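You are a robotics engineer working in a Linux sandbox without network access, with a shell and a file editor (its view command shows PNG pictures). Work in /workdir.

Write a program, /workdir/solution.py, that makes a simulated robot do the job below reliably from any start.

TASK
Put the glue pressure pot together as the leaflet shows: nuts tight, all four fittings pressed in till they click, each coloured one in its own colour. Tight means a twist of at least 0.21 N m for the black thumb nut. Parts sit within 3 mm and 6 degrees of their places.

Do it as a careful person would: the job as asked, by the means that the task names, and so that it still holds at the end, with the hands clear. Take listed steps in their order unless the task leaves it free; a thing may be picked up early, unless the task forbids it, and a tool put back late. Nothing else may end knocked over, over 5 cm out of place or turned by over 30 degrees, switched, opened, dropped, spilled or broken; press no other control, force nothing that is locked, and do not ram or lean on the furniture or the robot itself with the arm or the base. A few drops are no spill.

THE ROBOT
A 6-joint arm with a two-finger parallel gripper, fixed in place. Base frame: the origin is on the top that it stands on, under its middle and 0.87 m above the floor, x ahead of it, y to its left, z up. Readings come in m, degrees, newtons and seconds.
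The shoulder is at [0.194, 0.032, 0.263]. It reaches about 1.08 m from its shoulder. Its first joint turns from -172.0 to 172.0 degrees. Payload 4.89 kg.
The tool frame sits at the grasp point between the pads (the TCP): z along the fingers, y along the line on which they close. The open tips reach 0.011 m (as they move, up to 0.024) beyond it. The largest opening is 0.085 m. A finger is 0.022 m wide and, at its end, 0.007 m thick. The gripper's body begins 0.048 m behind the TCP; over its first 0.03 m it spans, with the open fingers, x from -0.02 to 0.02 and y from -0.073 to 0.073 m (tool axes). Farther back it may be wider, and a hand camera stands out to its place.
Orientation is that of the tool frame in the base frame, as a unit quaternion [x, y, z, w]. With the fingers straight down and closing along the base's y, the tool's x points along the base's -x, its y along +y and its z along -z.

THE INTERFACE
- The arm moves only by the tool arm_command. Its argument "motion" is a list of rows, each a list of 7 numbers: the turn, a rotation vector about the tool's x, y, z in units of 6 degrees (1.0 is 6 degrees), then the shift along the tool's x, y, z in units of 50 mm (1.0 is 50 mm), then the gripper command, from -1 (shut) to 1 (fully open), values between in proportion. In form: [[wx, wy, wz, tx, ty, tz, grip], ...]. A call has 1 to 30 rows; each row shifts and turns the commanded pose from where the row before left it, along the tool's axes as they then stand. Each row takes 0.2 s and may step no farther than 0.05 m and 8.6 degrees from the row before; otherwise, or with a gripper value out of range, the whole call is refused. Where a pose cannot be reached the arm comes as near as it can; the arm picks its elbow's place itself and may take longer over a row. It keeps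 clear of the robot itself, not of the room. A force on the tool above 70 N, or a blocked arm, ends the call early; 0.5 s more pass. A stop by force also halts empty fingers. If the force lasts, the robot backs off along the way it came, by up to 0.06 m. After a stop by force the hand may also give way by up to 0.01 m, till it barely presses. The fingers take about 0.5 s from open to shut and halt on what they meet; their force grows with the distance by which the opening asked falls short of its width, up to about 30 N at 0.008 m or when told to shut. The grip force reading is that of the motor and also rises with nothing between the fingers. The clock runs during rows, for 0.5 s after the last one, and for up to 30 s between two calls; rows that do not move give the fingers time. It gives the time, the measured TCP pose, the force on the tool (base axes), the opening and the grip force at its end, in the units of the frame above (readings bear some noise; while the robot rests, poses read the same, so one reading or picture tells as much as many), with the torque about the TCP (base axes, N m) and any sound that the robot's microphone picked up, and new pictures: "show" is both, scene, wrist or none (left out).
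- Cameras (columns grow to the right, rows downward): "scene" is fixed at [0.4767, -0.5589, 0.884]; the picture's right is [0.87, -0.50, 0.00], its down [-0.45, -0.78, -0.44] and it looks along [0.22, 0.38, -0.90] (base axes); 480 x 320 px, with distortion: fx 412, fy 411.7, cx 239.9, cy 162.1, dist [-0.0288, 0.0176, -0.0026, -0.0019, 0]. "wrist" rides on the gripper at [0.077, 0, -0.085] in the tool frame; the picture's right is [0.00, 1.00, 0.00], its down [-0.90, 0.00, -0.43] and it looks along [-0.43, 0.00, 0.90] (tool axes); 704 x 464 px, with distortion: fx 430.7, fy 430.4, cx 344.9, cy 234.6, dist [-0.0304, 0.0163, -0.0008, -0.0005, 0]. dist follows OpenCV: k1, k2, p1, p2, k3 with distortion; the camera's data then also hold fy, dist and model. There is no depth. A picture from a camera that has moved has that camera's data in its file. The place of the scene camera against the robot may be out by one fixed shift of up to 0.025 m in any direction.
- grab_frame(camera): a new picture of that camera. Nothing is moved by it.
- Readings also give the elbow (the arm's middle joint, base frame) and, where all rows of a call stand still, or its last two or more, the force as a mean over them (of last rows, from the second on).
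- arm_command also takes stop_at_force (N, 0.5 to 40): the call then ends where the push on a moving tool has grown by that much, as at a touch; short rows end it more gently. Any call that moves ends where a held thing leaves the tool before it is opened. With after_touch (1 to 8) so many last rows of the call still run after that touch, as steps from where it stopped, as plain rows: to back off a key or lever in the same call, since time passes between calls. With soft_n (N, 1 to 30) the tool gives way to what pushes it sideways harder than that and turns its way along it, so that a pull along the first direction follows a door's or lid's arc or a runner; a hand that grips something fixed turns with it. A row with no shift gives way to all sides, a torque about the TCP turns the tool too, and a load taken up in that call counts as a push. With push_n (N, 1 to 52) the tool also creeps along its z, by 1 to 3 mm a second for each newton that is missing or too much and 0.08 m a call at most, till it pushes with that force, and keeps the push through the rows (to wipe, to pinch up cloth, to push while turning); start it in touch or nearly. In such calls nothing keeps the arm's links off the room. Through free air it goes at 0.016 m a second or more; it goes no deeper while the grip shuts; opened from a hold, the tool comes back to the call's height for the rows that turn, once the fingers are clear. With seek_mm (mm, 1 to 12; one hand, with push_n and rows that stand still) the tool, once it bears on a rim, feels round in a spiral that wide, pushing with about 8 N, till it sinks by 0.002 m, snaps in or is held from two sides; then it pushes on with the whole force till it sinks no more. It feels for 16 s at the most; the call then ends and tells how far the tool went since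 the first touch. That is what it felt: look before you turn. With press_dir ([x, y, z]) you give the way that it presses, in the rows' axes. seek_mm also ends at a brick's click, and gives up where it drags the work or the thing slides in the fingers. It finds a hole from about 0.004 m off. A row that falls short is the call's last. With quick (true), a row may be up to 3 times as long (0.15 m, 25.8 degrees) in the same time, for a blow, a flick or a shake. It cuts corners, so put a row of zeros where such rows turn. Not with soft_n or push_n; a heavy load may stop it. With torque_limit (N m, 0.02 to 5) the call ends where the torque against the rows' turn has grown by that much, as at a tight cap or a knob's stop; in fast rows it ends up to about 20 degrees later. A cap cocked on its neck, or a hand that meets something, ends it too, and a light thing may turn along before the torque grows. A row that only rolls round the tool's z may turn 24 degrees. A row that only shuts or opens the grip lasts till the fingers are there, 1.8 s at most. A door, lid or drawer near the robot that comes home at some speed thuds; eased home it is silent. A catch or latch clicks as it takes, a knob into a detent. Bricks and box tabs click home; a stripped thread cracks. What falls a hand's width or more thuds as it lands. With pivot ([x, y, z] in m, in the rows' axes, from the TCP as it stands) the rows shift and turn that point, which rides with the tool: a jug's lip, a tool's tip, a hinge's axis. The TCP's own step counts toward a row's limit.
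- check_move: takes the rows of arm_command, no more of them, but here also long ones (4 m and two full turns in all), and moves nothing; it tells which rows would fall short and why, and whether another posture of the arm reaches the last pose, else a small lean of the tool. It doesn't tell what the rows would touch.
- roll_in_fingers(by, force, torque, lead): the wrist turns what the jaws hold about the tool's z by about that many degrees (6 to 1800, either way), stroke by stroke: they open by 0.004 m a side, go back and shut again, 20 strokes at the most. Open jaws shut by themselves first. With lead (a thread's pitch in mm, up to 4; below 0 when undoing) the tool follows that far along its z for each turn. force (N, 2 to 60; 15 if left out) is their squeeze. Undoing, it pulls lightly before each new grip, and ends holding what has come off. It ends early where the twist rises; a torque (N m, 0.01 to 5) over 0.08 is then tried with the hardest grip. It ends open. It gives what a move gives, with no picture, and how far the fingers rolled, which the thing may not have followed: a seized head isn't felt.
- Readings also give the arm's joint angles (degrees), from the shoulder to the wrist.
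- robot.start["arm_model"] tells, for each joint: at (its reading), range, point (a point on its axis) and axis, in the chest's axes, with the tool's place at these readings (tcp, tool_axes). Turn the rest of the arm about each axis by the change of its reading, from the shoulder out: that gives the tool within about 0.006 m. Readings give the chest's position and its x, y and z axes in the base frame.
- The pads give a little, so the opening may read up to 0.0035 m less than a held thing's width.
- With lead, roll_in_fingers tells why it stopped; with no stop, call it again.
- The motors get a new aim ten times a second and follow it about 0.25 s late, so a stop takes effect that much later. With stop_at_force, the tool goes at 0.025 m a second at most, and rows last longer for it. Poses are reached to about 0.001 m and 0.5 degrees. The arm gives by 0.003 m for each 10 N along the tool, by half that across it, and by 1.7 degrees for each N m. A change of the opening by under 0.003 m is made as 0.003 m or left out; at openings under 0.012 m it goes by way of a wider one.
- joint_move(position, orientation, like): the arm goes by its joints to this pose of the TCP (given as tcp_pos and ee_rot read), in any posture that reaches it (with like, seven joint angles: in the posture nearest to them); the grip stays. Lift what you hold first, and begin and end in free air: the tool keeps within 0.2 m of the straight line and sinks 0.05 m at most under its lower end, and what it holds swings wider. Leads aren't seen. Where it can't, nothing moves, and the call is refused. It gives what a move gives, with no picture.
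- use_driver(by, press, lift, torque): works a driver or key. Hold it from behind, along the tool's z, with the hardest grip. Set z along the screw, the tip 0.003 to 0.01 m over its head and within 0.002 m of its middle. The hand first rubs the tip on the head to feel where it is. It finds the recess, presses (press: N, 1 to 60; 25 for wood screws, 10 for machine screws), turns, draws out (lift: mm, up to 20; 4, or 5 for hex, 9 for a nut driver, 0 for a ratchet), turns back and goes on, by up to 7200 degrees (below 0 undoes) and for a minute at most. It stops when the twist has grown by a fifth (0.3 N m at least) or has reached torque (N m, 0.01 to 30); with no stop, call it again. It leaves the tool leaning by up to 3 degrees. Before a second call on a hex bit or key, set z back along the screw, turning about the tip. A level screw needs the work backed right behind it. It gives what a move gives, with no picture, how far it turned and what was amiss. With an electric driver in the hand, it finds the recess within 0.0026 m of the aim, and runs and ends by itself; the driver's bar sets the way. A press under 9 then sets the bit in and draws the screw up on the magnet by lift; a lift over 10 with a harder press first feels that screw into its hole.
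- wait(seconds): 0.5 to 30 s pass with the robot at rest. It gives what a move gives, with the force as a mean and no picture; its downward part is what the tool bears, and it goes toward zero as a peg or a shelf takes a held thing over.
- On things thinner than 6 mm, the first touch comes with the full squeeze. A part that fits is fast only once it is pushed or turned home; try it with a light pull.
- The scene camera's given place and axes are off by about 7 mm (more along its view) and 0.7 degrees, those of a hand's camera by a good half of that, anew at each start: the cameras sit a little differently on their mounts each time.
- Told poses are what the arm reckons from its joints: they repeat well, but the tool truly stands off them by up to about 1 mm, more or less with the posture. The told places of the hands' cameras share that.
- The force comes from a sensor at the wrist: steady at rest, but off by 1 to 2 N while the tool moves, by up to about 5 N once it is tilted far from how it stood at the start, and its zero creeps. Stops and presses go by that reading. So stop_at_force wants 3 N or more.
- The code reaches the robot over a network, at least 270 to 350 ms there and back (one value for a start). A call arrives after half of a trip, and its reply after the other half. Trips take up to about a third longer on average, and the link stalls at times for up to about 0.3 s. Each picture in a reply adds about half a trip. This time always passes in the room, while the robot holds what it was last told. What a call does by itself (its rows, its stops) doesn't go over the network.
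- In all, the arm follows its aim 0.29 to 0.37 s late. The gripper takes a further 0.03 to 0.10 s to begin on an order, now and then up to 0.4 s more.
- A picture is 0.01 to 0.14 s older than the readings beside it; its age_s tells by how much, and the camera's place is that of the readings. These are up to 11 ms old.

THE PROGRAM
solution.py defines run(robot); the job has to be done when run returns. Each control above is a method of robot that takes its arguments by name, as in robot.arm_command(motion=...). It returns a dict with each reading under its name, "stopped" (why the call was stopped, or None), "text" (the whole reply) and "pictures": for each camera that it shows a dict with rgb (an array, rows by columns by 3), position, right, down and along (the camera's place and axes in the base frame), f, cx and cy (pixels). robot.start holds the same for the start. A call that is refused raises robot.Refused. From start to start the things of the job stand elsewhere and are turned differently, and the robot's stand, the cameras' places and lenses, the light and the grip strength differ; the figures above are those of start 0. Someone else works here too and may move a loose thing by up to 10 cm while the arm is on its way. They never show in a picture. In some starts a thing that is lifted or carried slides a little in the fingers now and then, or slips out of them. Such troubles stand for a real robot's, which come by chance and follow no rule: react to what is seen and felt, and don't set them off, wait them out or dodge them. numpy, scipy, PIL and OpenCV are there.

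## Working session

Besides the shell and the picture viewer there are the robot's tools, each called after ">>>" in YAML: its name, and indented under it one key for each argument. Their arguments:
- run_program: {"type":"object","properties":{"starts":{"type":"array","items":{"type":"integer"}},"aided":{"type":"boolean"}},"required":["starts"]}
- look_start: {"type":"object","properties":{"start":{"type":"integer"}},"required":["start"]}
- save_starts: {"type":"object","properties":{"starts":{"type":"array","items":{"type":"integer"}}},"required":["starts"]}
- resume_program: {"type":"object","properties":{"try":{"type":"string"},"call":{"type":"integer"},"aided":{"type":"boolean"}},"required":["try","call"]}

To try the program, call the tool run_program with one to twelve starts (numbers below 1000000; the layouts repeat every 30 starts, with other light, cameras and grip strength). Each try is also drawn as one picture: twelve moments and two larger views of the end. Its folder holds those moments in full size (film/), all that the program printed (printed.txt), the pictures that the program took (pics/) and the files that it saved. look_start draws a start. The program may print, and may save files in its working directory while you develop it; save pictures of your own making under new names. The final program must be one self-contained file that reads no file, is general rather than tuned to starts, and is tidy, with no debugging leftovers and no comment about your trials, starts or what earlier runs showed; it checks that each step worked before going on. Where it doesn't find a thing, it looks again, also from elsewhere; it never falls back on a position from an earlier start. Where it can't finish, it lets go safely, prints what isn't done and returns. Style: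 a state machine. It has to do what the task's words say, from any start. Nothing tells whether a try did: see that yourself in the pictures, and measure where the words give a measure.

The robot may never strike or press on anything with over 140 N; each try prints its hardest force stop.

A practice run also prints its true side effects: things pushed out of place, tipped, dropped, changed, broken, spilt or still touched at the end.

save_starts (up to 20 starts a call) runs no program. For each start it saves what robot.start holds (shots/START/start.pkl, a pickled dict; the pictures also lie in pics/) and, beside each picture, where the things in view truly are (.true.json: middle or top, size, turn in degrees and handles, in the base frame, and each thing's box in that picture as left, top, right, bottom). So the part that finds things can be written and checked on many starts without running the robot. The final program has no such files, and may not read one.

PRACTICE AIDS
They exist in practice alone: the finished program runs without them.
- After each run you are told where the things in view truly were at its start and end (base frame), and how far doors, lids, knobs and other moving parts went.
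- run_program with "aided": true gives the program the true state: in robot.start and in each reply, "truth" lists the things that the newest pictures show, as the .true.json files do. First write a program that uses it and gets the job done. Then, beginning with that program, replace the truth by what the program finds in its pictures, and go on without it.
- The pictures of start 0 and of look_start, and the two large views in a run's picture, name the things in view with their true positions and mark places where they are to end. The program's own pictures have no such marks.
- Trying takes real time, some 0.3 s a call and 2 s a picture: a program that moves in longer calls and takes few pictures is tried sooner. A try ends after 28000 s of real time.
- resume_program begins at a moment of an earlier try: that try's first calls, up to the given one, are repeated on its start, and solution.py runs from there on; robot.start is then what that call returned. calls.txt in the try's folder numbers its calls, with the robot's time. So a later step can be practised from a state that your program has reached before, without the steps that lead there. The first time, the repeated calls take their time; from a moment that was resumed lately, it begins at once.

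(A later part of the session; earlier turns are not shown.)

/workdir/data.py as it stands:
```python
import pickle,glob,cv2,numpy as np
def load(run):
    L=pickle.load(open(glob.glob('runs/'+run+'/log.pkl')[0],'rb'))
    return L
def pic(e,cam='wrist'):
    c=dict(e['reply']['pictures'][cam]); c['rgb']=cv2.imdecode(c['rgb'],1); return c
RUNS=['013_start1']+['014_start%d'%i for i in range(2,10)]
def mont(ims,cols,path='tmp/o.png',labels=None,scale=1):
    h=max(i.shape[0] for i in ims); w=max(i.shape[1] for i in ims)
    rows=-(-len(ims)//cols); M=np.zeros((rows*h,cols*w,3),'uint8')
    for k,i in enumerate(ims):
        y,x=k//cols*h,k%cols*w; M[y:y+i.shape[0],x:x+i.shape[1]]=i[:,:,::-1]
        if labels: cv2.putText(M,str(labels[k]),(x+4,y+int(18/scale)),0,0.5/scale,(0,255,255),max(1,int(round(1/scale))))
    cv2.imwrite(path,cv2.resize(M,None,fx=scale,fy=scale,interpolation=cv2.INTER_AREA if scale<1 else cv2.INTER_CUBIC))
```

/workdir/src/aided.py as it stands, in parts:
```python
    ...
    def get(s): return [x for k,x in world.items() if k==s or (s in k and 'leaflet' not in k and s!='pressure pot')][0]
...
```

```bash
cd /workdir && cat src/core0.py
```

```text
import math, pickle, json
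import numpy as np, cv2
from scipy.spatial.transform import Rotation
MM = 1e-3
UP = np.array([0.0, 0.0, 1.0])
FLIP = np.diag([-1.0, 1.0, -1.0])

def turn(vector):
    return cv2.Rodrigues(np.asarray(vector, float))[0]
def turn_of(matrix):
    return Rotation.from_matrix(matrix).as_rotvec()
def about_z(degrees):
    return turn(UP * math.radians(degrees))
def heading(degrees):
    return about_z(degrees)[:, 0]
def wrap(degrees, period=360.0):
    return (degrees + period / 2) % period - period / 2
def align(a, b):
    axis = np.cross(a, b)
    size = np.linalg.norm(axis)
    return np.zeros(3) if size < 1e-9 else axis / size * math.atan2(size, a @ b)
def hand(yaw, lean=0.0, toward=None):
    side = heading((yaw if toward is None else toward) - 90)
    return turn(side * math.radians(lean)) @ about_z(yaw) @ FLIP
def split(rot):
    lean = align(-UP, rot[:, 2])
    flat = turn(-lean) @ rot @ FLIP
    return math.degrees(math.atan2(flat[1, 0], flat[0, 0])), lean
def tip(width):
    return np.interp(width / MM, [17, 30, 42, 64, 85], [24, 23.4, 22, 18, 11]) * MM

class Kinematics:
    def __init__(self, start):
        model = start['arm_model']
        self.used = [i for i, a in enumerate(model['axis']) if np.any(a)]
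        self.at = np.radians(model['at'])[self.used]
        self.limits = np.radians(model['range'])[self.used]
        self.points = np.array(model['point'])[self.used] + start['chest position']
        self.axes = np.array(model['axis'])[self.used]
        self.axes /= np.linalg.norm(self.axes, axis=1)[:, None]
        self.tcp = np.array(model['tcp']) + start['chest position']
        self.tool = Rotation.from_matrix(np.array(model['tool_axes']).T).as_matrix()
    def forward(self, q):
        rot, shift, points, axes = np.eye(3), np.zeros(3), [], []
        for point, axis, angle in zip(self.points, self.axes, q - self.at):
            points.append(rot @ point + shift)
            axes.append(rot @ axis)
            step = turn(axis * angle)
            shift, rot = rot @ (point - step @ point) + shift, rot @ step
        return rot @ self.tcp + shift, rot @ self.tool, np.array(points), np.array(axes)
    def bearing(self, pos):
        d = pos - self.points[0]
        return math.degrees(math.atan2(d[1], d[0]))
    def solve(self, pos, rot):
        q = self.at.copy()
        q[0] += math.radians(self.bearing(pos) - self.bearing(self.tcp))
        q[1:4] = np.radians([40, 95, 140])
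        q[5] += q[0] - self.at[0] - math.radians(split(rot)[0] - split(self.tool)[0])
        for _ in range(30):
            p, r, points, axes = self.forward(q)
            error = np.r_[pos - p, 0.3 * cv2.Rodrigues(rot @ r.T)[0].ravel()]
            if error @ error < 1e-7:
                q[5] = wrap(q[5], 2 * math.pi)
                margin = np.radians([3, 3, 10, 3, 3, 8])
                inside = np.all((q > self.limits[:, 0] + margin) & (q < self.limits[:, 1] - margin))
                return q if inside else None
            jac = np.r_[np.cross(axes, p - points).T, 0.3 * axes.T]
            step = np.linalg.solve(jac.T @ jac + 1e-5 * np.eye(6), jac.T @ error)
            q += step * min(1.0, 0.4 / np.abs(step).max())
            q[2] = max(q[2], self.limits[2, 0])
        return None

def box_points(x0, x1, y0, y1, z0, z1, pitch):
    grid = [np.linspace(a, b, max(2, round((b - a) / pitch) + 1)) for a, b in ((x0, x1), (y0, y1), (z0, z1))]
    points = np.stack(np.meshgrid(*grid), -1).reshape(-1, 3)
    return points[np.any((points == [x0, y0, z0]) | (points == [x1, y1, z1]), axis=1)]
def hand_boxes(width):
    half, end = width / MM / 2, tip(width) / MM
    boxes = [(-20, 20, -73, 73, -78, -48, 12), (-42, 42, -45, 45, -200, -78, 20),
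             (-55, -42, -20, 20, -120, -80, 12), (42, 96, -23, 23, -112, -68, 12)]
    for side in (-1, 1):
        for x, out, z0, z1, pitch in ((11, 7, end - 10, end, 5), (11, 13, -20, end - 10, 7), (18, 35, -48, -20, 12)):
            boxes.append((-x, x, *sorted((side * half, side * (half + out))), z0, z1, pitch))
    return boxes
_HP = {}
def hand_points(width):
    k = round(width / MM)
    if k not in _HP: _HP[k] = np.concatenate([box_points(*box) for box in hand_boxes(width)]) * MM
    return _HP[k]
def clearance(points, columns):
    """columns: x, y, r_in, r_out, top"""
    points = points[points[:, 2] < columns[:, 4].max() + 0.02]
    if not len(points): return 0.02
    radial = np.hypot(points[:, None, 0] - columns[:, 0], points[:, None, 1] - columns[:, 1])
    aside = np.maximum(radial - columns[:, 3], columns[:, 2] - radial)
    above = points[:, None, 2] - columns[:, 4]
    gap = np.hypot(np.maximum(aside, 0), np.maximum(above, 0)) + np.minimum(np.maximum(aside, above), 0)
    return min(0.02, gap.min())

class Arm:
    def __init__(self, robot):
        self.robot = robot
        self.kin = Kinematics(robot.start)
        self.width = robot.start['gripper_width']
        self.read(robot.start)
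        self.pos, self.rot = self.at.copy(), self.at_rot.copy()
    def read(self, reply):
        self.reply = reply
        self.at = np.array(reply['tcp_pos'], float)
        self.at_rot = Rotation.from_quat(reply['ee_rot']).as_matrix()
        self.joints = np.radians(reply['joint angles'])[self.kin.used]
        return reply
    def adopt(self):
        self.pos, self.rot = self.at.copy(), self.at_rot.copy()
    def row(self, pos, rot):
        row = [*np.degrees(turn_of(self.rot.T @ rot)) / 6, *self.rot.T @ (pos - self.pos) / 0.05,
               np.clip(self.width / 0.0425 - 1, -1, 1)]
        self.pos, self.rot = pos, rot
        return [float(v) for v in row]
    def rows(self, pos, rot=None, step=0.04, spin=None):
        rot = self.rot if rot is None else rot
        start, (yaw0, lean0), (yaw1, lean1) = self.pos, split(self.rot), split(rot)
        swing = wrap(yaw1 - yaw0)
        if spin is not None:
            swing = spin + wrap(swing - spin)
        angle = abs(swing) + math.degrees(np.linalg.norm(lean1 - lean0))
        count = max(1, math.ceil(np.linalg.norm(pos - start) / step), math.ceil(angle / 8))
        return [self.row(start + (pos - start) * s, turn(lean0 + (lean1 - lean0) * s) @ hand(yaw0 + swing * s))
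                for s in np.arange(1, count + 1) / count]
    def rest(self, count=2):
        return [self.row(self.pos, self.rot) for _ in range(count)]
    def run(self, rows, show='none', **options):
        while rows:
            part, rows = rows[:30], rows[30:]
            self.read(self.robot.arm_command(motion=part, show='none' if rows else show, **options))
            if self.reply['stopped']:
                break
        return self.reply
    def travel(self, pos, rot, level, show='none'):
        q = self.kin.solve(pos, rot)
        spin = None if q is None else math.degrees((q[0] - self.joints[0]) - (q[5] - self.joints[5]))
        rows = []
        if self.pos[2] < level - MM: rows += self.rows(np.r_[self.pos[:2], level], step=0.03)
        rows += self.rows(np.r_[pos[:2], max(level, pos[2])], rot, spin=spin)
        if pos[2] < level - MM: rows += self.rows(pos, step=0.03)
        self.run(rows + self.rest(), show)
        if self.reply['stopped'] or np.linalg.norm(self.at - self.pos) > 4 * MM:
            print('TRAVEL FAIL', self.pos.round(4), self.at, self.reply['text'])
            self.adopt()
            return False
        return True
    def feel(self, shift, force, step=2 * MM, show='none'):
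        start = self.pos
        way = shift / np.linalg.norm(shift)
        self.run(self.rows(start + shift, step=step), show, stop_at_force=force)
        if self.reply['stopped']:
            self.pos = start + way * ((self.at - start) @ way)
        return bool(self.reply['stopped'])
    def grip(self, width, show='none'):
        self.width = width
        return self.run(self.rest(), show)
```

```bash
cd /workdir && cat src/aided.py; cat tv.py t_cal.py
```

```text
# name: truth name, height, radius, width, open, hold, tip, bbox offset
P = dict(
 strainer=('strainer',76,18,36,50,70,64),
 gasket=('gasket',8,63.5,8.3,20,5,2.5),
 lid=('pot lid',30,13,26,38,22,14),
 washer=('washer',8,11,22,36,5,2),
 nut=('nut',17,15,30,44,11,6),
 riser=('riser',107,12,21,36,80,74),
 blue=('blue',59,13,26,40,47,37),
 gauge=('gauge',43,20,40,54,33,23),
 red=('red safety',47,10,18,32,33,21))
CAM=np.array([0.0767,0,-0.0845]); AL=np.array([-0.4303,0,0.9027])
SKIP=('t:','tcp_pos','ee_rot','wrist_','gripper_w','grasp_f','joint angles','elbow','joints allow','chest','mean force')
LOG=[]
def run(robot):
    a=Arm(robot); kin=a.kin
    world={}
    def upd(r):
        for x in r.get('truth',[]):
            key=x['name']
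            if 'washer' in key or 'nut' in key: continue
            world[key]=x
    def rep(tag,name=None):
        r=a.reply; upd(r)
        txt=' / '.join(l[:70] for l in r['text'].split('\n') if not l.startswith(SKIP))
        t=[x for x in r.get('truth',[]) if name and P[name][0] in x['name']]
        t=sorted(t,key=lambda x:np.linalg.norm(np.array(x['centre'])-a.at))[:1]
        print('%-14s t%.0f'%(tag,r['t']),'err',((a.at-a.pos)/MM).round(1),'F',r['wrist_force'],'w',r['gripper_width'],r['grasp_force'],txt,
              *[('| %s yaw %s tilt %s inhand %s'%(x['centre'],x['yaw'],x['tilt'],(a.at_rot.T@(x['centre']-a.at)/MM).round(0))) for x in t])
        if r.get('pictures'):
            LOG.append(dict(tag=tag,name=name,reply=r)); 
        return t[0] if t else None
    def get(s): return [x for k,x in world.items() if k==s or (s in k and 'leaflet' not in k and s!='pressure pot')][0]
    def look(target,yaw,dist,lean=0.0,tag='look',name=None,level=0.1):
        for dy in (0,20,-20,40,-40):
          for dl in (0,10,20,30,40):
            R=hand(yaw+dy,lean+dl); p=np.array(target)-R@(AL*dist+CAM)
            if kin.solve(p,R) is not None:
                a.travel(p,R,min(level,max(p[2],a.pos[2])),'wrist'); return rep(tag,name)
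        print('no view',tag)
    upd(robot.start)
    try:
        job(a,kin,world,rep,get,look,robot)
    finally:
        for e in LOG:
            e['reply']={k:v for k,v in e['reply'].items()}
            for c in e['reply']['pictures'].values(): c['rgb']=cv2.imencode('.png',c['rgb'])[1]
        pickle.dump(LOG,open('log.pkl','wb'))
def job(a,kin,world,rep,get,look,robot):
    pot=get('pressure pot'); PY=pot['yaw']; POT=np.array(pot['centre'])+heading(PY-90)*0.0095; POT[2]=0
    a.width=0.085
    look(POT+[0,0,-0.06],-20,0.42,-15,'surveypot')
    look(np.array([0.89,-0.41,-0.11]),-35,0.36,-10,'surveyfit')
    look(np.array([0.54,-0.03,-0.12]),-10,0.40,-20,'surveylid')
    lid=get('pot lid'); L=np.array(lid['centre'])+heading(lid['yaw']-90)*0.012
    for yaw,d,lean in ((-10,0.19,-20),(-130,0.2,0),(-50,0.24,10),(40,0.2,0),(130,0.2,-10)):
        look(L,yaw,d,lean,'cal',level=0.0)
    look(POT+[0,0,-0.04],PY+90,0.25,5,'potlabel',level=0.12)
    look(POT+[0,0,-0.02],-20,0.2,-20,'pot',level=0.06)
    look(POT+[0,0,-0.02],-130,0.2,-10,'pot',level=0.06)
    on=lambda r,ang,z: POT+heading(PY+ang)*r*MM+UP*z*MM
    fixed=[[0,0,-1,9,-0.122]]+[[*on(76,g,0)[:2],-1,0.004,0.0074] for g in (90,210,330)]+[[*POT[:2],0.05,0.0545,-0.02],[*POT[:2],0.05,0.064,-0.025]]
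    boards={k:get(P[k][0]) for k in ('strainer','riser','blue','gauge','red')}
    cols={k:[*x['centre'][:2],-1,P[k][2]*MM,x['foot_top_z'][1]] for k,x in boards.items()}
    fixed+=[[*x['centre'][:2],-1,0.016,-0.092 if k=='riser' else -0.106] for k,x in boards.items() if k!='strainer']
    steps=[('strainer',on(0,0,-116),-20),('gasket',on(0,0,-25),-20),('lid',on(0,0,-17),7.4)]+[('washer',on(76,g,-9),7.4) for g in (90,210,330)]+[('nut',on(76,g,6.3),7.4) for g in (90,210,330)]+[('tight',0,0),('riser',on(0,0,-58),13),('blue',on(40,150,-15),-3),('gauge',on(40,270,-15),-3),('red',on(40,30,-15),-3)]
    LB=np.array([0.54,-0.04,-0.12]); level=0.05
    for name,goal,entry in steps:
        if name!='tight':
            pot=get('pressure pot'); new=np.array(pot['centre'])+heading(pot['yaw']-90)*0.0095; new[2]=0
            goal=new+about_z(pot['yaw']-PY)@(goal-POT)
        if name=='tight':
            for torque in ():
                for g in (90,210,330):
                    a.width=0.044
                    a.travel(on(76,g,-1+6)+UP*tip(0.03),hand(-20),0.06)
                    a.read(robot.roll_in_fingers(by=600,force=20,torque=torque,lead=1.25)); a.adopt(); rep('tight%.2f'%torque)
            look(POT,-20,0.22,-10,'tightened','lid',level=0.08)
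            continue
        _,H,RAD,W,OPEN,HOLD,TIP=P[name]; W*=MM; OPEN*=MM
        for attempt in range(3):
            a.width=OPEN
            if name in('washer','nut'):
                look(LB,-20,0.33,-15,'find',level=level)
                c=[x for x in a.reply['truth'] if P[name][0] in x['name'] and x['centre'][2]<-0.05]
                if not c: print('none'); break
                x=c[0]
            else: x=get(P[name][0])
            cen=np.array(x['centre'])
            y=look(cen+UP*H*MM/2,kin.bearing(cen),0.28 if name in('gasket','lid') else 0.21,-5,'near',name,level=level)
            x=y or x
            if x['tilt']>10: print('LYING',x); break
            base=np.array(x['centre'])-UP*H*MM/2; base[2]=x['foot_top_z'][0]
            if name=='lid': base+=heading(x['yaw']-90)*0.012
            if name=='gasket' and np.linalg.norm(base[:2]-[0.06,0])>0.975:
                bear=kin.bearing(base); R=hand(bear+90,16,bear); pos=base-heading(bear)*0.056-R[:,2]*0.024
                pos=pos+UP*(base[2]+0.001-(pos+hand_points(0.02)@R.T)[:,2].min())
                a.travel(pos+UP*0.015,R,level); a.feel(-UP*0.015,5); a.feel(-heading(bear)*(np.linalg.norm(base[:2]-[0.06,0])-0.955),5,step=0.005); rep('drag')
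                a.run(a.rows(a.pos+heading(bear)*0.002)+a.rows(a.pos+UP*0.03))
                x=look(base-heading(bear)*0.05,bear,0.28,-5,'near',name,level=0.0)
                base=np.array(x['centre'])-UP*H*MM/2; base[2]=x['foot_top_z'][0]
            obst=np.array(fixed+[c for k,c in cols.items() if k!=name])
            best=None; bear=kin.bearing(base)
            cands=[]
            for lean in range(0,41,4):
                for dy in range(-180,180,15):
                    if name=='gasket':
                        if lean>20: continue
                        R=hand(bear+dy,lean,bear); pt=base+heading(bear+dy+90)*0.0593
                        cost=lean*0.5+2*abs(math.degrees(math.asin(R[2,1])))+abs(wrap(dy-90))*0.02
                    else:
                        yaw=bear+dy
                        if name=='lid': yaw=x['yaw']+90+dy
                        if name=='riser':
                            if dy%60: continue
                            yaw=x['yaw']+30+dy
                        R=hand(yaw,lean); pt=base; cost=lean+abs(dy)*0.03
                    pos=pt+UP*HOLD*MM+R[:,2]*((HOLD-TIP)*MM-tip(W))
                    cands.append((cost,pos,R))
            def clear(pos,R,w,obst): return clearance(pos+hand_points(w)@R.T,obst)
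            for cost,pos,R in sorted(cands,key=lambda c:c[0]):
                if name=='gasket': pos=pos+UP*max(0,-0.121-(pos+hand_points(OPEN)@R.T)[:,2].min())
                if clear(pos,R,OPEN,obst[1:])<0.003 or kin.solve(pos,R) is None: continue
                per={'lid':360,'gauge':360,'riser':60,'red':60}.get(name,15)
                opts=[]
                for sp in np.arange(0,360,per)+PY-x['yaw']:
                    Z=about_z(sp); p2=goal+Z@(pos-base); R2=Z@R; q=kin.solve(p2,R2)
                    if q is None: continue
                    if name=='nut' and q[5]>math.radians(-110): continue
                    c=clear(p2+UP*(0.004 if name=='gasket' else 0),R2,W+0.008,obst[(1 if name!='gasket' else 1):(4 if name=='gasket' else None)])
                    opts.append((-min(c,0.008)/MM+abs(wrap(sp))*0.005,c,p2,R2))
                if opts and min(opts,key=lambda o:o[0])[1]>0.002: best=(pos,R,*min(opts,key=lambda o:o[0])[1:]); break
            if best is None: print('no plan',name); break
            pos,R,c,p2,R2=best
            print('PLAN',name,'yaw %.0f lean %.0f'%(split(R)[0],np.degrees(np.linalg.norm(split(R)[1]))),'-> yaw %.0f clear %.1f'%(split(R2)[0],c/MM))
            a.travel(pos+UP*((H-TIP)*MM+0.012),R,min(level,a.pos[2]),'wrist'); y=rep('pre',name)
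            if y is None or np.linalg.norm(np.array(y['centre'])-x['centre'])>0.003: print('MOVED'); continue
            a.feel(pos-a.pos,6,step=0.005); rep('at')
            a.grip(0,'wrist'); y=rep('grip',name)
            if a.reply['gripper_width']<W-0.005: print('EMPTY'); a.grip(OPEN); continue
            hover=p2+UP*(entry*MM-goal[2]+0.008)
            if name=='strainer': hover=p2+UP*0.104
            a.run(a.rows(a.pos+UP*(0.04 if name=='riser' else 0.025),step=0.015),'wrist'); rep('lift',name)
            lv=max(level-0.024+(pos-base)[2],hover[2]) if name!='gasket' else 0.06
            a.travel(hover,R2,lv,'wrist'); y=rep('hover',name)
            if a.reply['gripper_width']<W-0.005 or a.reply['stopped']:
                print('LOST'); a.grip(OPEN); a.run(a.rest(8),'both'); rep('lost',name); continue
            if y is not None:
                d=np.array(y['centre'])-(goal+hover-p2+UP*H*MM/2+(heading(PY+90)*0.012 if name=='lid' else 0))
                if np.linalg.norm(d)>0.0022 or y['tilt']>2: 
                    print('SLID',(d/MM).round(1),y['tilt']); a.run(a.rows(a.pos-d)); p2=p2-d
            a.feel(p2-UP*0.004-a.pos,4,step=0.004); rep('down %.1f'%((a.at[2]-p2[2])/MM))
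            if a.at[2]-p2[2]>0.004 and name!='gasket':
                a.run(a.rest(3),push_n=8,seek_mm=4,press_dir=[float(v) for v in a.rot.T@-UP]); a.adopt(); rep('SEEK %.1f'%((a.at[2]-p2[2])/MM))
                if a.at[2]-p2[2]>0.002: a.feel(UP*(p2[2]-0.004-a.pos[2]),6,step=0.004); rep('down %.1f'%((a.at[2]-p2[2])/MM))
            if name in('riser','blue','gauge','red'):
                a.feel(-UP*0.02,30,step=0.001); rep('press %.1f'%((a.at[2]-p2[2])/MM))
            if name=='nut':
                a.run([[0,0,20/6,0,0,0,-1]]*13,push_n=5,torque_limit=0.15,soft_n=2); a.adopt(); rep('start %.1f'%((a.at[2]-p2[2])/MM))
                a.feel(UP*0.003,4,step=0.001); rep('pull %.1f'%((a.at[2]-p2[2])/MM))
                pass
            a.grip(W+0.008,'wrist'); rep('open',name)
            cols.pop(name,None)
            top=goal[2]+H*MM
            if name=='lid': fixed+=[[*POT[:2],-1,0.013,0.013],[*POT[:2],-1,0.064,-0.009]]
            elif name not in('gasket','washer','strainer'): fixed.append([*goal[:2],-1,RAD*MM,top])
            level=max(level,top+0.04)
            a.run(a.rows(np.r_[a.pos[:2],max(level,a.pos[2]+0.03)],step=0.02))
            look(goal+UP*H*MM if name!='strainer' else POT-UP*0.03,-20,0.24,-10,'check',name,level=level)
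            break
    a.run(a.rest(),'both'); rep('end'); print(' \n'*1500)
import sys,glob,pickle,json,os,numpy as np,cv2
import data
_src=''.join(open('src/%s.py'%n).read() for n in ('a_geometry','b_hand','c_shapes','d_vision'))
exec(compile(_src,'vision','exec'),globals())
RUNS=['013_start1']+['014_start%d'%i for i in range(2,10)]+['015_start%d'%i for i in range(10,22)]
SH={'pressure pot':POT,'glue strainer':STRAINER,'lid gasket':GASKET,'pressure pot lid':LID,'thick washer':WASHER,'black thumb nut':NUT,'blue air regulator':REGULATOR,'black pressure gauge':GAUGE,'red safety valve':VALVE,'brass riser pipe':RISER}
NM=dict(pot='pressure pot',strainer='glue strainer',gasket='lid gasket',lid='pressure pot lid',washer='thick washer',nut='black thumb nut',blue='blue air regulator',gauge='black pressure gauge',red='red safety valve',riser='brass riser pipe')
def toolof(r): return Pose(r['tcp_pos'],Rotation.from_quat(r['ee_rot']).as_matrix())
def mkview(e,mount=Pose(),cam='wrist'):
    r=e['reply']; return View(data.pic(e,cam),mount,toolof(r) if cam=='wrist' else None,r['gripper_width'])
def tpose(t):
    p=np.array(t['centre'],float); p[2]-=SH[t['name']].height/2
    if t['name']=='pressure pot': p+=heading(t['yaw']-90)*0.0095
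    if t['name']=='pressure pot lid': p+=heading(t['yaw']-90)*0.012
    return Pose(p,about_z(t['yaw']))
def truths(e,name): return [t for t in e['reply']['truth'] if t['name']==NM[name]]
def overlay(v,items,sc=2,half=None,gamma=0.7,others=(),skin=False):
    im=cv2.resize((255*(v.rgb/255.)**gamma).astype('uint8'),None,fx=sc,fy=sc,interpolation=cv2.INTER_CUBIC)
    allp=[]
    for sh,p in items:
        P,_=v.outline(sh,p,others); ok=v.pixels(P)[2]; uv=(v.project(P[ok])[0]+0.5)*sc-0.5; allp.append(uv)
        for q in uv: cv2.circle(im,(int(round(q[0])),int(round(q[1]))),1,(0,255,0),-1)
    if half:
        c=((v.project(items[0][1](UP*items[0][0].height/2))[0]+0.5)*sc).astype(int); h=int(half*sc)
        im=cv2.getRectSubPix(im,(2*h,2*h),(float(c[0]),float(c[1])))
    return im
def mounts():
    return {k:Pose(*v) for k,v in pickle.load(open('tmp/mounts.pkl','rb')).items()}
def fmt(p): return '%s yaw %.1f tilt %.1f'%((p.pos/MM).round(1),p.yaw,p.tilt)
from tv import *
import tv,time
tv.colour_maps=lambda s: np.ones((9,)+s.shape[:2],np.float32)
out={}
for run in RUNS:
    L=data.load(run); E=[e for e in L if e['tag']=='cal']; t0=time.time()
    V=[mkview(e) for e in E]; T=tpose(truths(E[0],'lid')[0])
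    A=[];b=[];Ps=[]
    for v in V:
        ray=unit(T.pos-v.camera.pos)
        g=(disc(0.016,0.001)[:,None]+np.arange(-15,16,3)[:,None]*ray*MM).reshape(-1,3); p=T+g[np.argmax(v.rate(LID,T,g,most=150))]
        p=fit([v],LID,p,(5,5,10,0,0,5)); Ps.append(p)
        A.append(np.c_[np.eye(3),-v.told.rot]); b.append(p.pos)
    x=np.linalg.lstsq(np.r_[np.concatenate(A),np.c_[np.zeros((3,3)),np.eye(3)*0.05]],np.r_[np.concatenate(b),0,0,0],rcond=None)[0]
    m,p=calibrate(V,LID,Pose(x[:3],about_z(np.mean([p.yaw for p in Ps]))),Pose(x[3:]),(5,4,3,3,2,2,1.5,1.5,1.5))
    for v in V: v.camera=v.told@m
    off=np.concatenate([v.match(LID,p,2)[1] for v in V])
    print(run,'mount',(m.pos/MM).round(1),(turn_of(m.rot)/DEG).round(2),'err',((p.pos-T.pos)/MM).round(1),round(p.yaw-T.yaw,1),'mad %.2f'%np.median(abs(off)),'%.1fs'%(time.time()-t0))
    out[run]=(m.pos,m.rot)
pickle.dump(out,open('tmp/mounts.pkl','wb'))
```

```bash
cd /workdir && cat data.py ev.sh last.sh show.py; cat t_find.py; ls start0 start0/pics; ls runs | tail -30; ls runs/015_start21; head -c 5000 runs/015_start21/printed.txt
```

```text
import pickle,glob,cv2,numpy as np
def load(run):
    L=pickle.load(open(glob.glob('runs/'+run+'/log.pkl')[0],'rb'))
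    return L
def pic(e,cam='wrist'):
    c=dict(e['reply']['pictures'][cam]); c['rgb']=cv2.imdecode(c['rgb'],1); return c
RUNS=['013_start1']+['014_start%d'%i for i in range(2,10)]
def mont(ims,cols,path='tmp/o.png',labels=None,scale=1):
    h=max(i.shape[0] for i in ims); w=max(i.shape[1] for i in ims)
    rows=-(-len(ims)//cols); M=np.zeros((rows*h,cols*w,3),'uint8')
    for k,i in enumerate(ims):
        y,x=k//cols*h,k%cols*w; M[y:y+i.shape[0],x:x+i.shape[1]]=i[:,:,::-1]
        if labels: cv2.putText(M,str(labels[k]),(x+4,y+int(18/scale)),0,0.5/scale,(0,255,255),max(1,int(round(1/scale))))
    cv2.imwrite(path,cv2.resize(M,None,fx=scale,fy=scale,interpolation=cv2.INTER_AREA if scale<1 else cv2.INTER_CUBIC))
# usage: ev.sh run part
awk -v p="$2" '/^PLAN/{on=($2==p)} on' runs/$1/printed.txt | grep -vE "^(near|find|at|check|pre|t:|tcp_pos|ee_rot|wrist_|gripper_w|grasp_f|joint|elbow|chest|mean|\[\{| *$)" | sed 's/stopped in row \([0-9]*\): the force on the tool changed by as much as was aske/stop\1/; s/the tool went since the first touch:/went/' | cut -c1-${3:-190}
D=$(ls -d runs/* | tail -1); echo $D; cat $D/printed.txt | cut -c1-${1:-400}; ls $D/pics | grep png | tr '\n' ' '; tail -1 $D/calls.txt
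import sys,glob
from mont import *
D=sorted(glob.glob('runs/*'))[-1] if sys.argv[1]=='-' else glob.glob('runs/'+sys.argv[1]+'*')[0]
cols=int(sys.argv[2]); sc=float(sys.argv[3]); ids=sys.argv[4:]
fs=sorted(glob.glob(D+'/pics/*.png'))[2:] if not ids else [D+'/pics/%03d_%s.png'%(int(i.rstrip('s')),'scene' if i.endswith('s') else 'wrist') for i in ids]
g=lambda im: (255*(im/255.)**0.7).astype('uint8')
def rd(f):
    im=g(cv2.imread(f)); return cv2.resize(im,(704,464),interpolation=cv2.INTER_CUBIC) if 'scene' in f else im
mont([rd(f) for f in fs],cols,'tmp/o.png',scale=sc,labels=[f.split('/')[-1][:-4] for f in fs])
from tv import *
import time,collections
M=mounts(); R=collections.defaultdict(list)
mode=sys.argv[1]; runs=RUNS[int(sys.argv[2])::2]
HOLD=Shape(Tube(16,0,14,'red',bore=6))
for run in runs:
    L=data.load(run)
    for i,e in enumerate(L):
        if mode=='survey': names={'surveypot':['pot'],'surveyfit':['strainer','gasket','riser','blue','gauge','red'],'surveylid':['lid','washer','nut']}.get(e['tag'],[])
        else: names=[e['name']] if e['tag']==mode else []
        if not names: continue
        v=mkview(e,M[run] if mode!='survey' else Pose())
        for name in names:
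            TT=[t for t in truths(e,name) if t['tilt']<5 and t['foot_top_z'][0]<-0.11]
            if not TT: continue
            k=KINDS[name]; aim=v.camera.pos+v.camera.rot[:,2]*(-0.122-v.camera.pos[2])/v.camera.rot[2,2]
            t0=time.time()
            if mode!='survey':
                TT=[min(TT,key=lambda t:length(np.array(t['centre'])-(aim if mode=='near' else v.tool.pos)))]; aim=np.r_[TT[0]['centre'][:2],-0.122]
            F=find(v,k,aim if name!='pot' else aim+UP*0.05,0.5 if mode=='survey' else 0.12,spread=0.15 if name=='pot' else 0.02 if mode=='survey' else 0.012,count=8 if mode=='survey' else 5)
            dt=time.time()-t0; used=set()
            allT=[tpose(t) for t in truths(e,name)]
            false=max([s for s,p in F if min(length((p.pos-T.pos)[:2]) for T in allT)>0.015]+[0])
            for t in TT:
                T=tpose(t); c=[(s,p) for s,p in F if length((p.pos-T.pos)[:2])<0.015]
                if not c: print('MISS',run,i,name,'false %.2f'%false); continue
                s,p=c[0]; d=(p.pos-T.pos)/MM; dy=wrap(p.yaw-T.yaw,k.period) if k.period else 0
                R[name].append([s,false,length(d[:2]),abs(d[2]),abs(dy),dt])
                if s<false+0.05: print('WEAK',run,i,name,'%.2f false %.2f'%(s,false))
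for n,a in R.items():
    a=np.array(a); print('%-9s n%3d score min %.2f med %.2f | false max %.2f | xy med %.1f max %.1f | z med %.1f max %.1f | yaw med %.1f max %.1f | t %.1f'%(n,len(a),a[:,0].min(),np.median(a[:,0]),a[:,1].max(),np.median(a[:,2]),a[:,2].max(),np.median(a[:,3]),a[:,3].max(),np.median(a[:,4]),a[:,4].max(),a[:,5].mean()))
start0:
pics

start0/pics:
000_scene.json
000_scene.png
000_wrist.json
000_wrist.png
004_start0
005_start0
006_start0
007_start0
008_start0
009_start0
010_start0
011_start0
012_start1
013_start1
014_start2
014_start3
014_start4
014_start5
014_start6
014_start7
014_start8
014_start9
015_start10
015_start11
015_start12
015_start13
015_start14
015_start15
015_start16
015_start17
015_start18
015_start19
015_start20
015_start21
calls.txt
film
film.png
log.pkl
pics
printed.txt
solution.py
surveypot      t4 err [-0.5 -0.3 -0.4] F [0.4, 0.7, -0.2] w 0.0853 0.0 
surveyfit      t7 err [-0.6 -0.5 -0.4] F [0.0, 0.1, -0.3] w 0.0853 0.1 
surveylid      t10 err [ 0.1 -0.   0.1] F [0.6, 0.2, 0.0] w 0.0853 0.2 
cal            t13 err [-0.3 -0.1  0. ] F [0.6, 0.7, 0.7] w 0.0853 0.0 
cal            t18 err [-0.2  0.4 -0. ] F [0.4, -0.2, -0.3] w 0.0853 0.0 
cal            t23 err [-0.4  0.1 -0.1] F [0.7, -0.1, -0.8] w 0.0853 0.0 
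cal            t27 err [-0.7  0.3 -0.2] F [0.0, -0.3, 0.0] w 0.0853 0.0 
cal            t31 err [-0.3 -0.2 -0. ] F [0.0, 0.0, 0.0] w 0.0853 0.0 
potlabel       t36 err [-1.  -0.5 -0. ] F [0.1, 0.5, -0.7] w 0.0853 0.1 
pot            t40 err [-0.9 -0.4 -0.6] F [0.2, 0.6, 0.2] w 0.0853 0.1 
pot            t45 err [-1.  -0.5 -0.1] F [0.6, -0.5, -0.7] w 0.0853 0.1 
near           t49 err [-1.  -0.3 -0.4] F [0.2, 0.3, -0.1] w 0.05 0.1  | [0.854, -0.348, -0.084] yaw -45.0 tilt 0 inhand [-18.   1. 142.]
PLAN strainer yaw -24 lean 0 -> yaw -26 clear 10.8
pre            t52 err [-0.6 -1.2 -0.7] F [0.1, 0.4, 0.0] w 0.05 0.1  | [0.854, -0.348, -0.084] yaw -45.0 tilt 0 inhand [-0.  1. 72.]
at             t54 err [-1.5 -1.  -0.4] F [0.3, -0.1, 0.4] w 0.05 0.1 
grip           t56 err [-1.3 -0.8  0.1] F [0.3, 0.1, 2.2] w 0.0332 33.0  | [0.853, -0.35, -0.084] yaw -47.0 tilt 0 inhand [-1. -1. 49.]
lift           t57 err [-0.9 -0.7 -0.6] F [0.1, 0.1, -1.0] w 0.0332 33.2  | [0.853, -0.35, -0.059] yaw -47.0 tilt 0 inhand [-1. -1. 48.]
hover          t61 err [-0.8 -0.3 -0.6] F [0.2, 0.0, -0.2] w 0.0332 32.1  | [0.724, -0.204, 0.026] yaw -48.0 tilt 0 inhand [-2. -0. 48.]
down -0.1      t68 err [-0.1  0.2 -0. ] F [0.4, 0.5, 0.9] w 0.0332 32.6 stopped in row 27: the force on the tool changed by as much as was ask
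open           t69 err [-0.9 -0.7 -0. ] F [0.2, 0.3, 0.0] w 0.044 0.0  | [0.724, -0.203, -0.078] yaw -48.0 tilt 0 inhand [-1.  1. 49.]
check          t73 err [-0.1 -0.6 -0.3] F [0.1, 0.1, -0.6] w 0.044 0.1  | [0.724, -0.203, -0.078] yaw -48.0 tilt 0 inhand [-36.   0. 179.]
near           t76 err [-1.2 -0.7 -0.6] F [0.1, -0.3, -0.1] w 0.02 0.1  | [0.982, -0.411, -0.118] yaw -45.0 tilt 0 inhand [-44.   2. 172.]
drag           t87 err [-1.8 -0.6 -0.1] F [0.6, -1.1, -1.0] w 0.02 0.0 
near           t93 err [-1.3 -0.3 -0.6] F [-0.1, -0.1, -0.8] w 0.02 0.0  | [0.979, -0.41, -0.118] yaw -45.0 tilt 0 inhand [-92.   1. 168.]
PLAN gasket yaw 66 lean 8 -> yaw 79 clear 12.2
pre            t98 err [-2.2 -0.5 -0.5] F [-0.1, 0.0, -0.1] w 0.02 0.2  | [0.979, -0.41, -0.118] yaw -45.0 tilt 0 inhand [ -2. -58.  48.]
at             t100 err [-2.1 -0.6  0.1] F [0.6, -0.4, -0.1] w 0.02 0.0 
grip           t102 err [-2.1 -0.6  0.4] F [0.3, -0.9, 0.3] w 0.0092 32.7  | [0.976, -0.412, -0.116] yaw -48.0 tilt 2 inhand [  1. -59.  30.]
lift           t104 err [-2.3 -0.3 -0.5] F [0.6, -0.3, -1.4] w 0.0092 32.8  | [0.975, -0.412, -0.092] yaw -48.0 tilt 2 inhand [  2. -58.  30.]
hover          t108 err [-1.6 -0.8 -0.1] F [0.0, -0.5, -0.7] w 0.0092 33.2  | [0.721, -0.204, -0.006] yaw -34.0 tilt 2 inhand [  1. -58.  29.]
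SLID [-2.6 -1.5  2. ] 2
down 3.7       t112 err [-1.4 -0.3  0. ] F [0.1, -0.5, 0.1] w 0.0092 32.6 stopped in row 5: the force on the tool changed by as much as was aske
open           t113 err [-1.4 -0.3  0. ] F [0.4, -0.8, -0.3] w 0.0159 0.1  | [0.724, -0.202, -0.021] yaw -34.0 tilt 0 inhand [  1. -58.  33.]
check          t119 err [-1.8  0.2 -0.3] F [0.4, 0.2, -0.6] w 0.0159 0.1  | [0.724, -0.202, -0.021] yaw -34.0 tilt 0 inhand [-29.   1. 135.]
near           t122 err [-2.2 -0.4 -0. ] F [0.3, -0.7, -0.1] w 0.0381 0.1  | [0.544, 0.029, -0.107] yaw -45.0 tilt 0 inhand [-47.  -0. 183.]
PLAN lid yaw 45 lean 0 -> yaw 28 clear 20.0
pre            t126 err [-2.7 -0.2 -0.1] F [0.3, -0.3, 0.0] w 0.0381 0.0  | [0.544, 0.029, -0.107] yaw -45.0 tilt 0 inhand [-14.  -2.  50.]
at             t128 err [-2.  -0.5 -0.1] F [0.2, 0.4, 0.2] w 0.0381 0.0 
grip           t130 err [-1.9 -0.6  0.1] F [0.9, -0.6, 0.6] w 0.0259 32.7  | [0.544, 0.029, -0.107] yaw -45.0 tilt 0 inhand [-14.  -1.  23.]
lift           t131 err [-3.1  0.2 -0.2] F [0.5, 0.2, -4.1] w 0.0259 32.9  | [0.542, 0.03, -0.082] yaw -45.0 tilt 0 inhand [-13.  -0.  22.]
hover          t136 err [-1.8 -0.2 -1.1] F [0.4, -0.1, -3.8] w 0.0259 32.8  | [0.734, -0.197, 0.029] yaw -62.0 tilt 0 inhand [-13.  -1.  23.]
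down 0.2       t139 err [-1.5  0.1  0. ] F [0.5, 0.1, -2.8] w 0.0259 33.1 stopped in row 10: the force on the tool changed by as much as was ask
open           t140 err [-1.5  0.1 -0.1] F [0.4, -0.5, -0.4] w 0.0343 0.0  | [0.734, -0.197, -0.002] yaw -62.0 tilt 0 inhand [-13.  -1.  23.]
check          t145 err [-1.7 -0.2  0.2] F [1.0, -0.3, -0.9] w 0.0343 0.0  | [0.734, -0.197, -0.002] yaw -62.0 tilt 0 inhand [-39.  10. 145.]
find           t148 err [-2.1 -1.   0.6] F [1.1, 0.1, 0.2] w 0.0343 0.1 
near           t151 err [-1.7 -1.   0. ] F [0.6, 0.1, 0.0] w 0.0343 0.1  | [0.584, -0.12, -0.118] yaw -45.0 tilt 0 inhand [-15.   1. 109.]
PLAN washer yaw -13 lean 0 ->
```

View /workdir/start0/pics/000_scene.png

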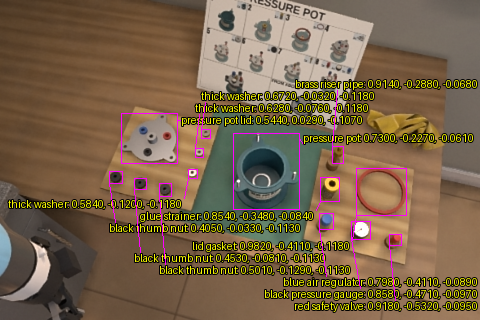

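```bash
cd /workdir && python -c "
import json,pickle
t=json.load(open('shots/0/pics/000_scene.true.json')) if __import__('os').path.exists('shots/0/pics/000_scene.true.json') else None
print(type(t))
for x in (t if isinstance(t,list) else t.get('things',t)): print(x)
s=pickle.load(open('shots/0/start.pkl','rb'))
print(s.keys()); print(s['pictures']['scene'].keys())
import data
L=data.load('015_start21')
ks=set()
for e in L: ks|=set(e['reply'].keys())
print(ks)
"; grep -h "heard" runs/01[45]*/printed.txt | head -8; tail -c 2500 runs/015_start21/calls.txt
```

```text
<class 'dict'>
{'name': 'pressure pot', 'centre': [0.73, -0.227, -0.061], 'size': [0.157, 0.158, 0.137], 'yaw': -21.0, 'tilt': 0, 'foot_top_z': [-0.13, 0.007], 'box': [233, 133, 299, 209]}
{'name': 'glue strainer', 'centre': [0.854, -0.348, -0.084], 'size': [0.036, 0.036, 0.076], 'yaw': -45.0, 'tilt': 0, 'foot_top_z': [-0.122, -0.046], 'box': [320, 177, 339, 201]}
{'name': 'lid gasket', 'centre': [0.982, -0.411, -0.118], 'size': [0.127, 0.127, 0.008], 'yaw': -45.0, 'tilt': 0, 'foot_top_z': [-0.122, -0.114], 'box': [356, 168, 406, 215]}
{'name': 'pressure pot lid', 'centre': [0.544, 0.029, -0.107], 'size': [0.156, 0.152, 0.03], 'yaw': -45.0, 'tilt': 0, 'foot_top_z': [-0.122, -0.092], 'box': [121, 113, 177, 163]}
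{'name': 'thick washer', 'centre': [0.584, -0.12, -0.118], 'size': [0.022, 0.022, 0.008], 'yaw': -45.0, 'tilt': 0, 'foot_top_z': [-0.122, -0.114], 'box': [188, 169, 197, 178]}
{'name': 'thick washer', 'centre': [0.628, -0.076, -0.118], 'size': [0.022, 0.022, 0.008], 'yaw': -45.0, 'tilt': 0, 'foot_top_z': [-0.122, -0.114], 'box': [195, 148, 203, 157]}
{'name': 'thick washer', 'centre': [0.672, -0.032, -0.118], 'size': [0.022, 0.022, 0.008], 'yaw': -45.0, 'tilt': 0, 'foot_top_z': [-0.122, -0.114], 'box': [201, 129, 210, 138]}
{'name': 'black thumb nut', 'centre': [0.405, -0.033, -0.113], 'size': [0.03, 0.03, 0.017], 'yaw': -45.0, 'tilt': 0, 'foot_top_z': [-0.122, -0.105], 'box': [109, 171, 122, 183]}
{'name': 'black thumb nut', 'centre': [0.453, -0.081, -0.113], 'size': [0.03, 0.03, 0.017], 'yaw': -45.0, 'tilt': 0, 'foot_top_z': [-0.122, -0.105], 'box': [134, 178, 146, 189]}
{'name': 'black thumb nut', 'centre': [0.501, -0.129, -0.113], 'size': [0.03, 0.03, 0.017], 'yaw': -45.0, 'tilt': 0, 'foot_top_z': [-0.122, -0.105], 'box': [159, 183, 171, 196]}
{'name': 'blue air regulator', 'centre': [0.798, -0.411, -0.089], 'size': [0.026, 0.026, 0.059], 'yaw': -45.0, 'tilt': 0, 'foot_top_z': [-0.119, -0.06], 'box': [319, 213, 333, 229]}
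{'name': 'black pressure gauge', 'centre': [0.858, -0.471, -0.097], 'size': [0.04, 0.04, 0.043], 'yaw': -45.0, 'tilt': 0, 'foot_top_z': [-0.119, -0.076], 'box': [351, 221, 370, 239]}
{'name': 'red safety valve', 'centre': [0.918, -0.532, -0.095], 'size': [0.018, 0.02, 0.047], 'yaw': -45.0, 'tilt': 0, 'foot_top_z': [-0.119, -0.072], 'box': [389, 234, 401, 245]}
{'name': 'brass riser pipe', 'centre': [0.914, -0.288, -0.068], 'size': [0.021, 0.024, 0.107], 'yaw': -45.0, 'tilt': 0, 'foot_top_z': [-0.122, -0.015], 'box': [332, 146, 343, 163]}
dict_keys(['stopped', 'text', 't', 'tcp_pos', 'ee_rot', 'wrist_force', 'wrist_torque', 'gripper_width', 'grasp_force', 'joint angles', 'elbow', 'chest position', 'chest axes', 'pictures', 'arm_model'])
dict_keys(['position', 'right', 'down', 'along', 'f', 'cx', 'cy', 'fy', 'dist', 'model', 'age_s', 'rgb'])
{'chest position', 'wrist_torque', 'grasp_force', 'joint angles', 'ee_rot', 'chest axes', 'tcp_pos', 'gripper_width', 'stopped', 'text', 'wrist_force', 'truth', 'pictures', 'mean force', 't', 'elbow', "joints allow a turn about the tool's z of"}
press -1.3     t375 err [-0.4  0.   0. ] F [0.0, 0.0, 1.2] w 0.0209 30.8 heard: snap / stopped in row 15: the force on the tool changed by as much as was ask
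press -1.8     t456 err [ 0.1 -0.1  0. ] F [0.1, -0.1, 0.5] w 0.0396 30.7 heard: snap / stopped in row 17: the force on the tool changed by as much as was ask
press -2.9     t499 err [ 0.7 -0.4  0. ] F [-2.4, 0.1, 4.6] w 0.0176 30.5 heard: snap / stopped in row 16: the force on the tool changed by as much as was ask
press 2.1      t360 err [ 0.7 -1.1  0. ] F [-0.3, 0.6, 1.6] w 0.0208 39.9 heard: snap / stopped in row 17: the force on the tool changed by as much as was ask
press -6.8     t388 err [ 0.8  0.3 10.8] F [-3.5, 6.9, 26.9] w 0.0256 39.8 heard: snap
press 1.9      t428 err [0.6 0.3 0. ] F [-0.2, 1.3, 1.3] w 0.0392 39.4 heard: snap / stopped in row 17: the force on the tool changed by as much as was ask
press 4.3      t468 err [ 0.6 -0.6  0. ] F [-2.6, 0.7, 2.4] w 0.0179 39.7 heard: snap / stopped in row 16: the force on the tool changed by as much as was ask
press -1.1     t369 err [ 0.6 -0.2  0. ] F [0.7, -0.4, 1.6] w 0.0207 33.9 heard: snap / stopped in row 13: the force on the tool changed by as much as was ask
m_command
70 202.0 s arm_command
71 204.6 s arm_command
72 207.5 s arm_command
73 209.9 s arm_command
74 211.8 s arm_command
75 213.5 s arm_command
76 215.0 s arm_command
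77 220.0 s arm_command
78 222.0 s arm_command
79 226.9 s arm_command
80 228.6 s arm_command
81 230.1 s arm_command
82 234.5 s arm_command
83 237.7 s arm_command
84 240.4 s arm_command
85 242.8 s arm_command
86 245.0 s arm_command
87 246.6 s arm_command
88 248.2 s arm_command
89 253.6 s arm_command
90 255.5 s arm_command
91 259.4 s arm_command
92 261.2 s arm_command
93 262.8 s arm_command
94 264.4 s arm_command
95 269.8 s arm_command
96 272.9 s arm_command
97 275.8 s arm_command
98 278.1 s arm_command
99 280.3 s arm_command
100 282.6 s arm_command
101 284.1 s arm_command
102 289.4 s arm_command
103 290.7 s arm_command
104 292.6 s arm_command
105 296.3 s arm_command
106 297.7 s arm_command
107 299.8 s arm_command
108 301.4 s arm_command
109 306.8 s arm_command
110 309.3 s arm_command
111 312.0 s arm_command
112 314.4 s arm_command
113 316.6 s arm_command
114 318.2 s arm_command
115 319.7 s arm_command
116 325.0 s arm_command
117 326.4 s arm_command
118 328.3 s arm_command
119 331.9 s arm_command
120 333.8 s arm_command
121 335.4 s arm_command
122 336.9 s arm_command
123 342.5 s arm_command
124 344.7 s arm_command
125 347.5 s arm_command
126 349.8 s arm_command
127 352.8 s arm_command
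128 354.4 s arm_command
129 356.1 s arm_command
130 360.1 s arm_command
131 361.4 s arm_command
132 366.7 s arm_command
133 370.9 s arm_command
134 372.5 s arm_command
135 374.2 s arm_command
136 376.2 s arm_command
137 379.5 s arm_command
138 381.8 s arm_command
139 384.4 s arm_command
140 386.0 s arm_command
141 387.6 s arm_command
142 392.2 s arm_command
143 394.8 s arm_command
144 399.8 s arm_command
145 402.2 s arm_command
146 404.2 s arm_command
147 406.9 s arm_command
148 410.9 s arm_command
149 414.2 s arm_command
150 416.9 s arm_command
151 418.5 s arm_command
152 420.0 s arm_command
153 424.7 s arm_command
154 426.8 s arm_command
155 445.0 s arm_command
156 450.1 s arm_command
157 452.4 s arm_command
158 454.6 s arm_command
159 456.4 s arm_command
160 460.4 s arm_command
161 463.3 s arm_command
162 466.1 s arm_command
163 467.7 s arm_command
164 469.3 s arm_command
165 476.5 s arm_command
166 479.2 s arm_command
167 480.6 s arm_command
168 482.3 s arm_command
169 491.1 s arm_command
170 494.9 s arm_command
171 496.6 s arm_command
172 498.5 s arm_command
173 504.3 s arm_command
174 505.9 s arm_command
```

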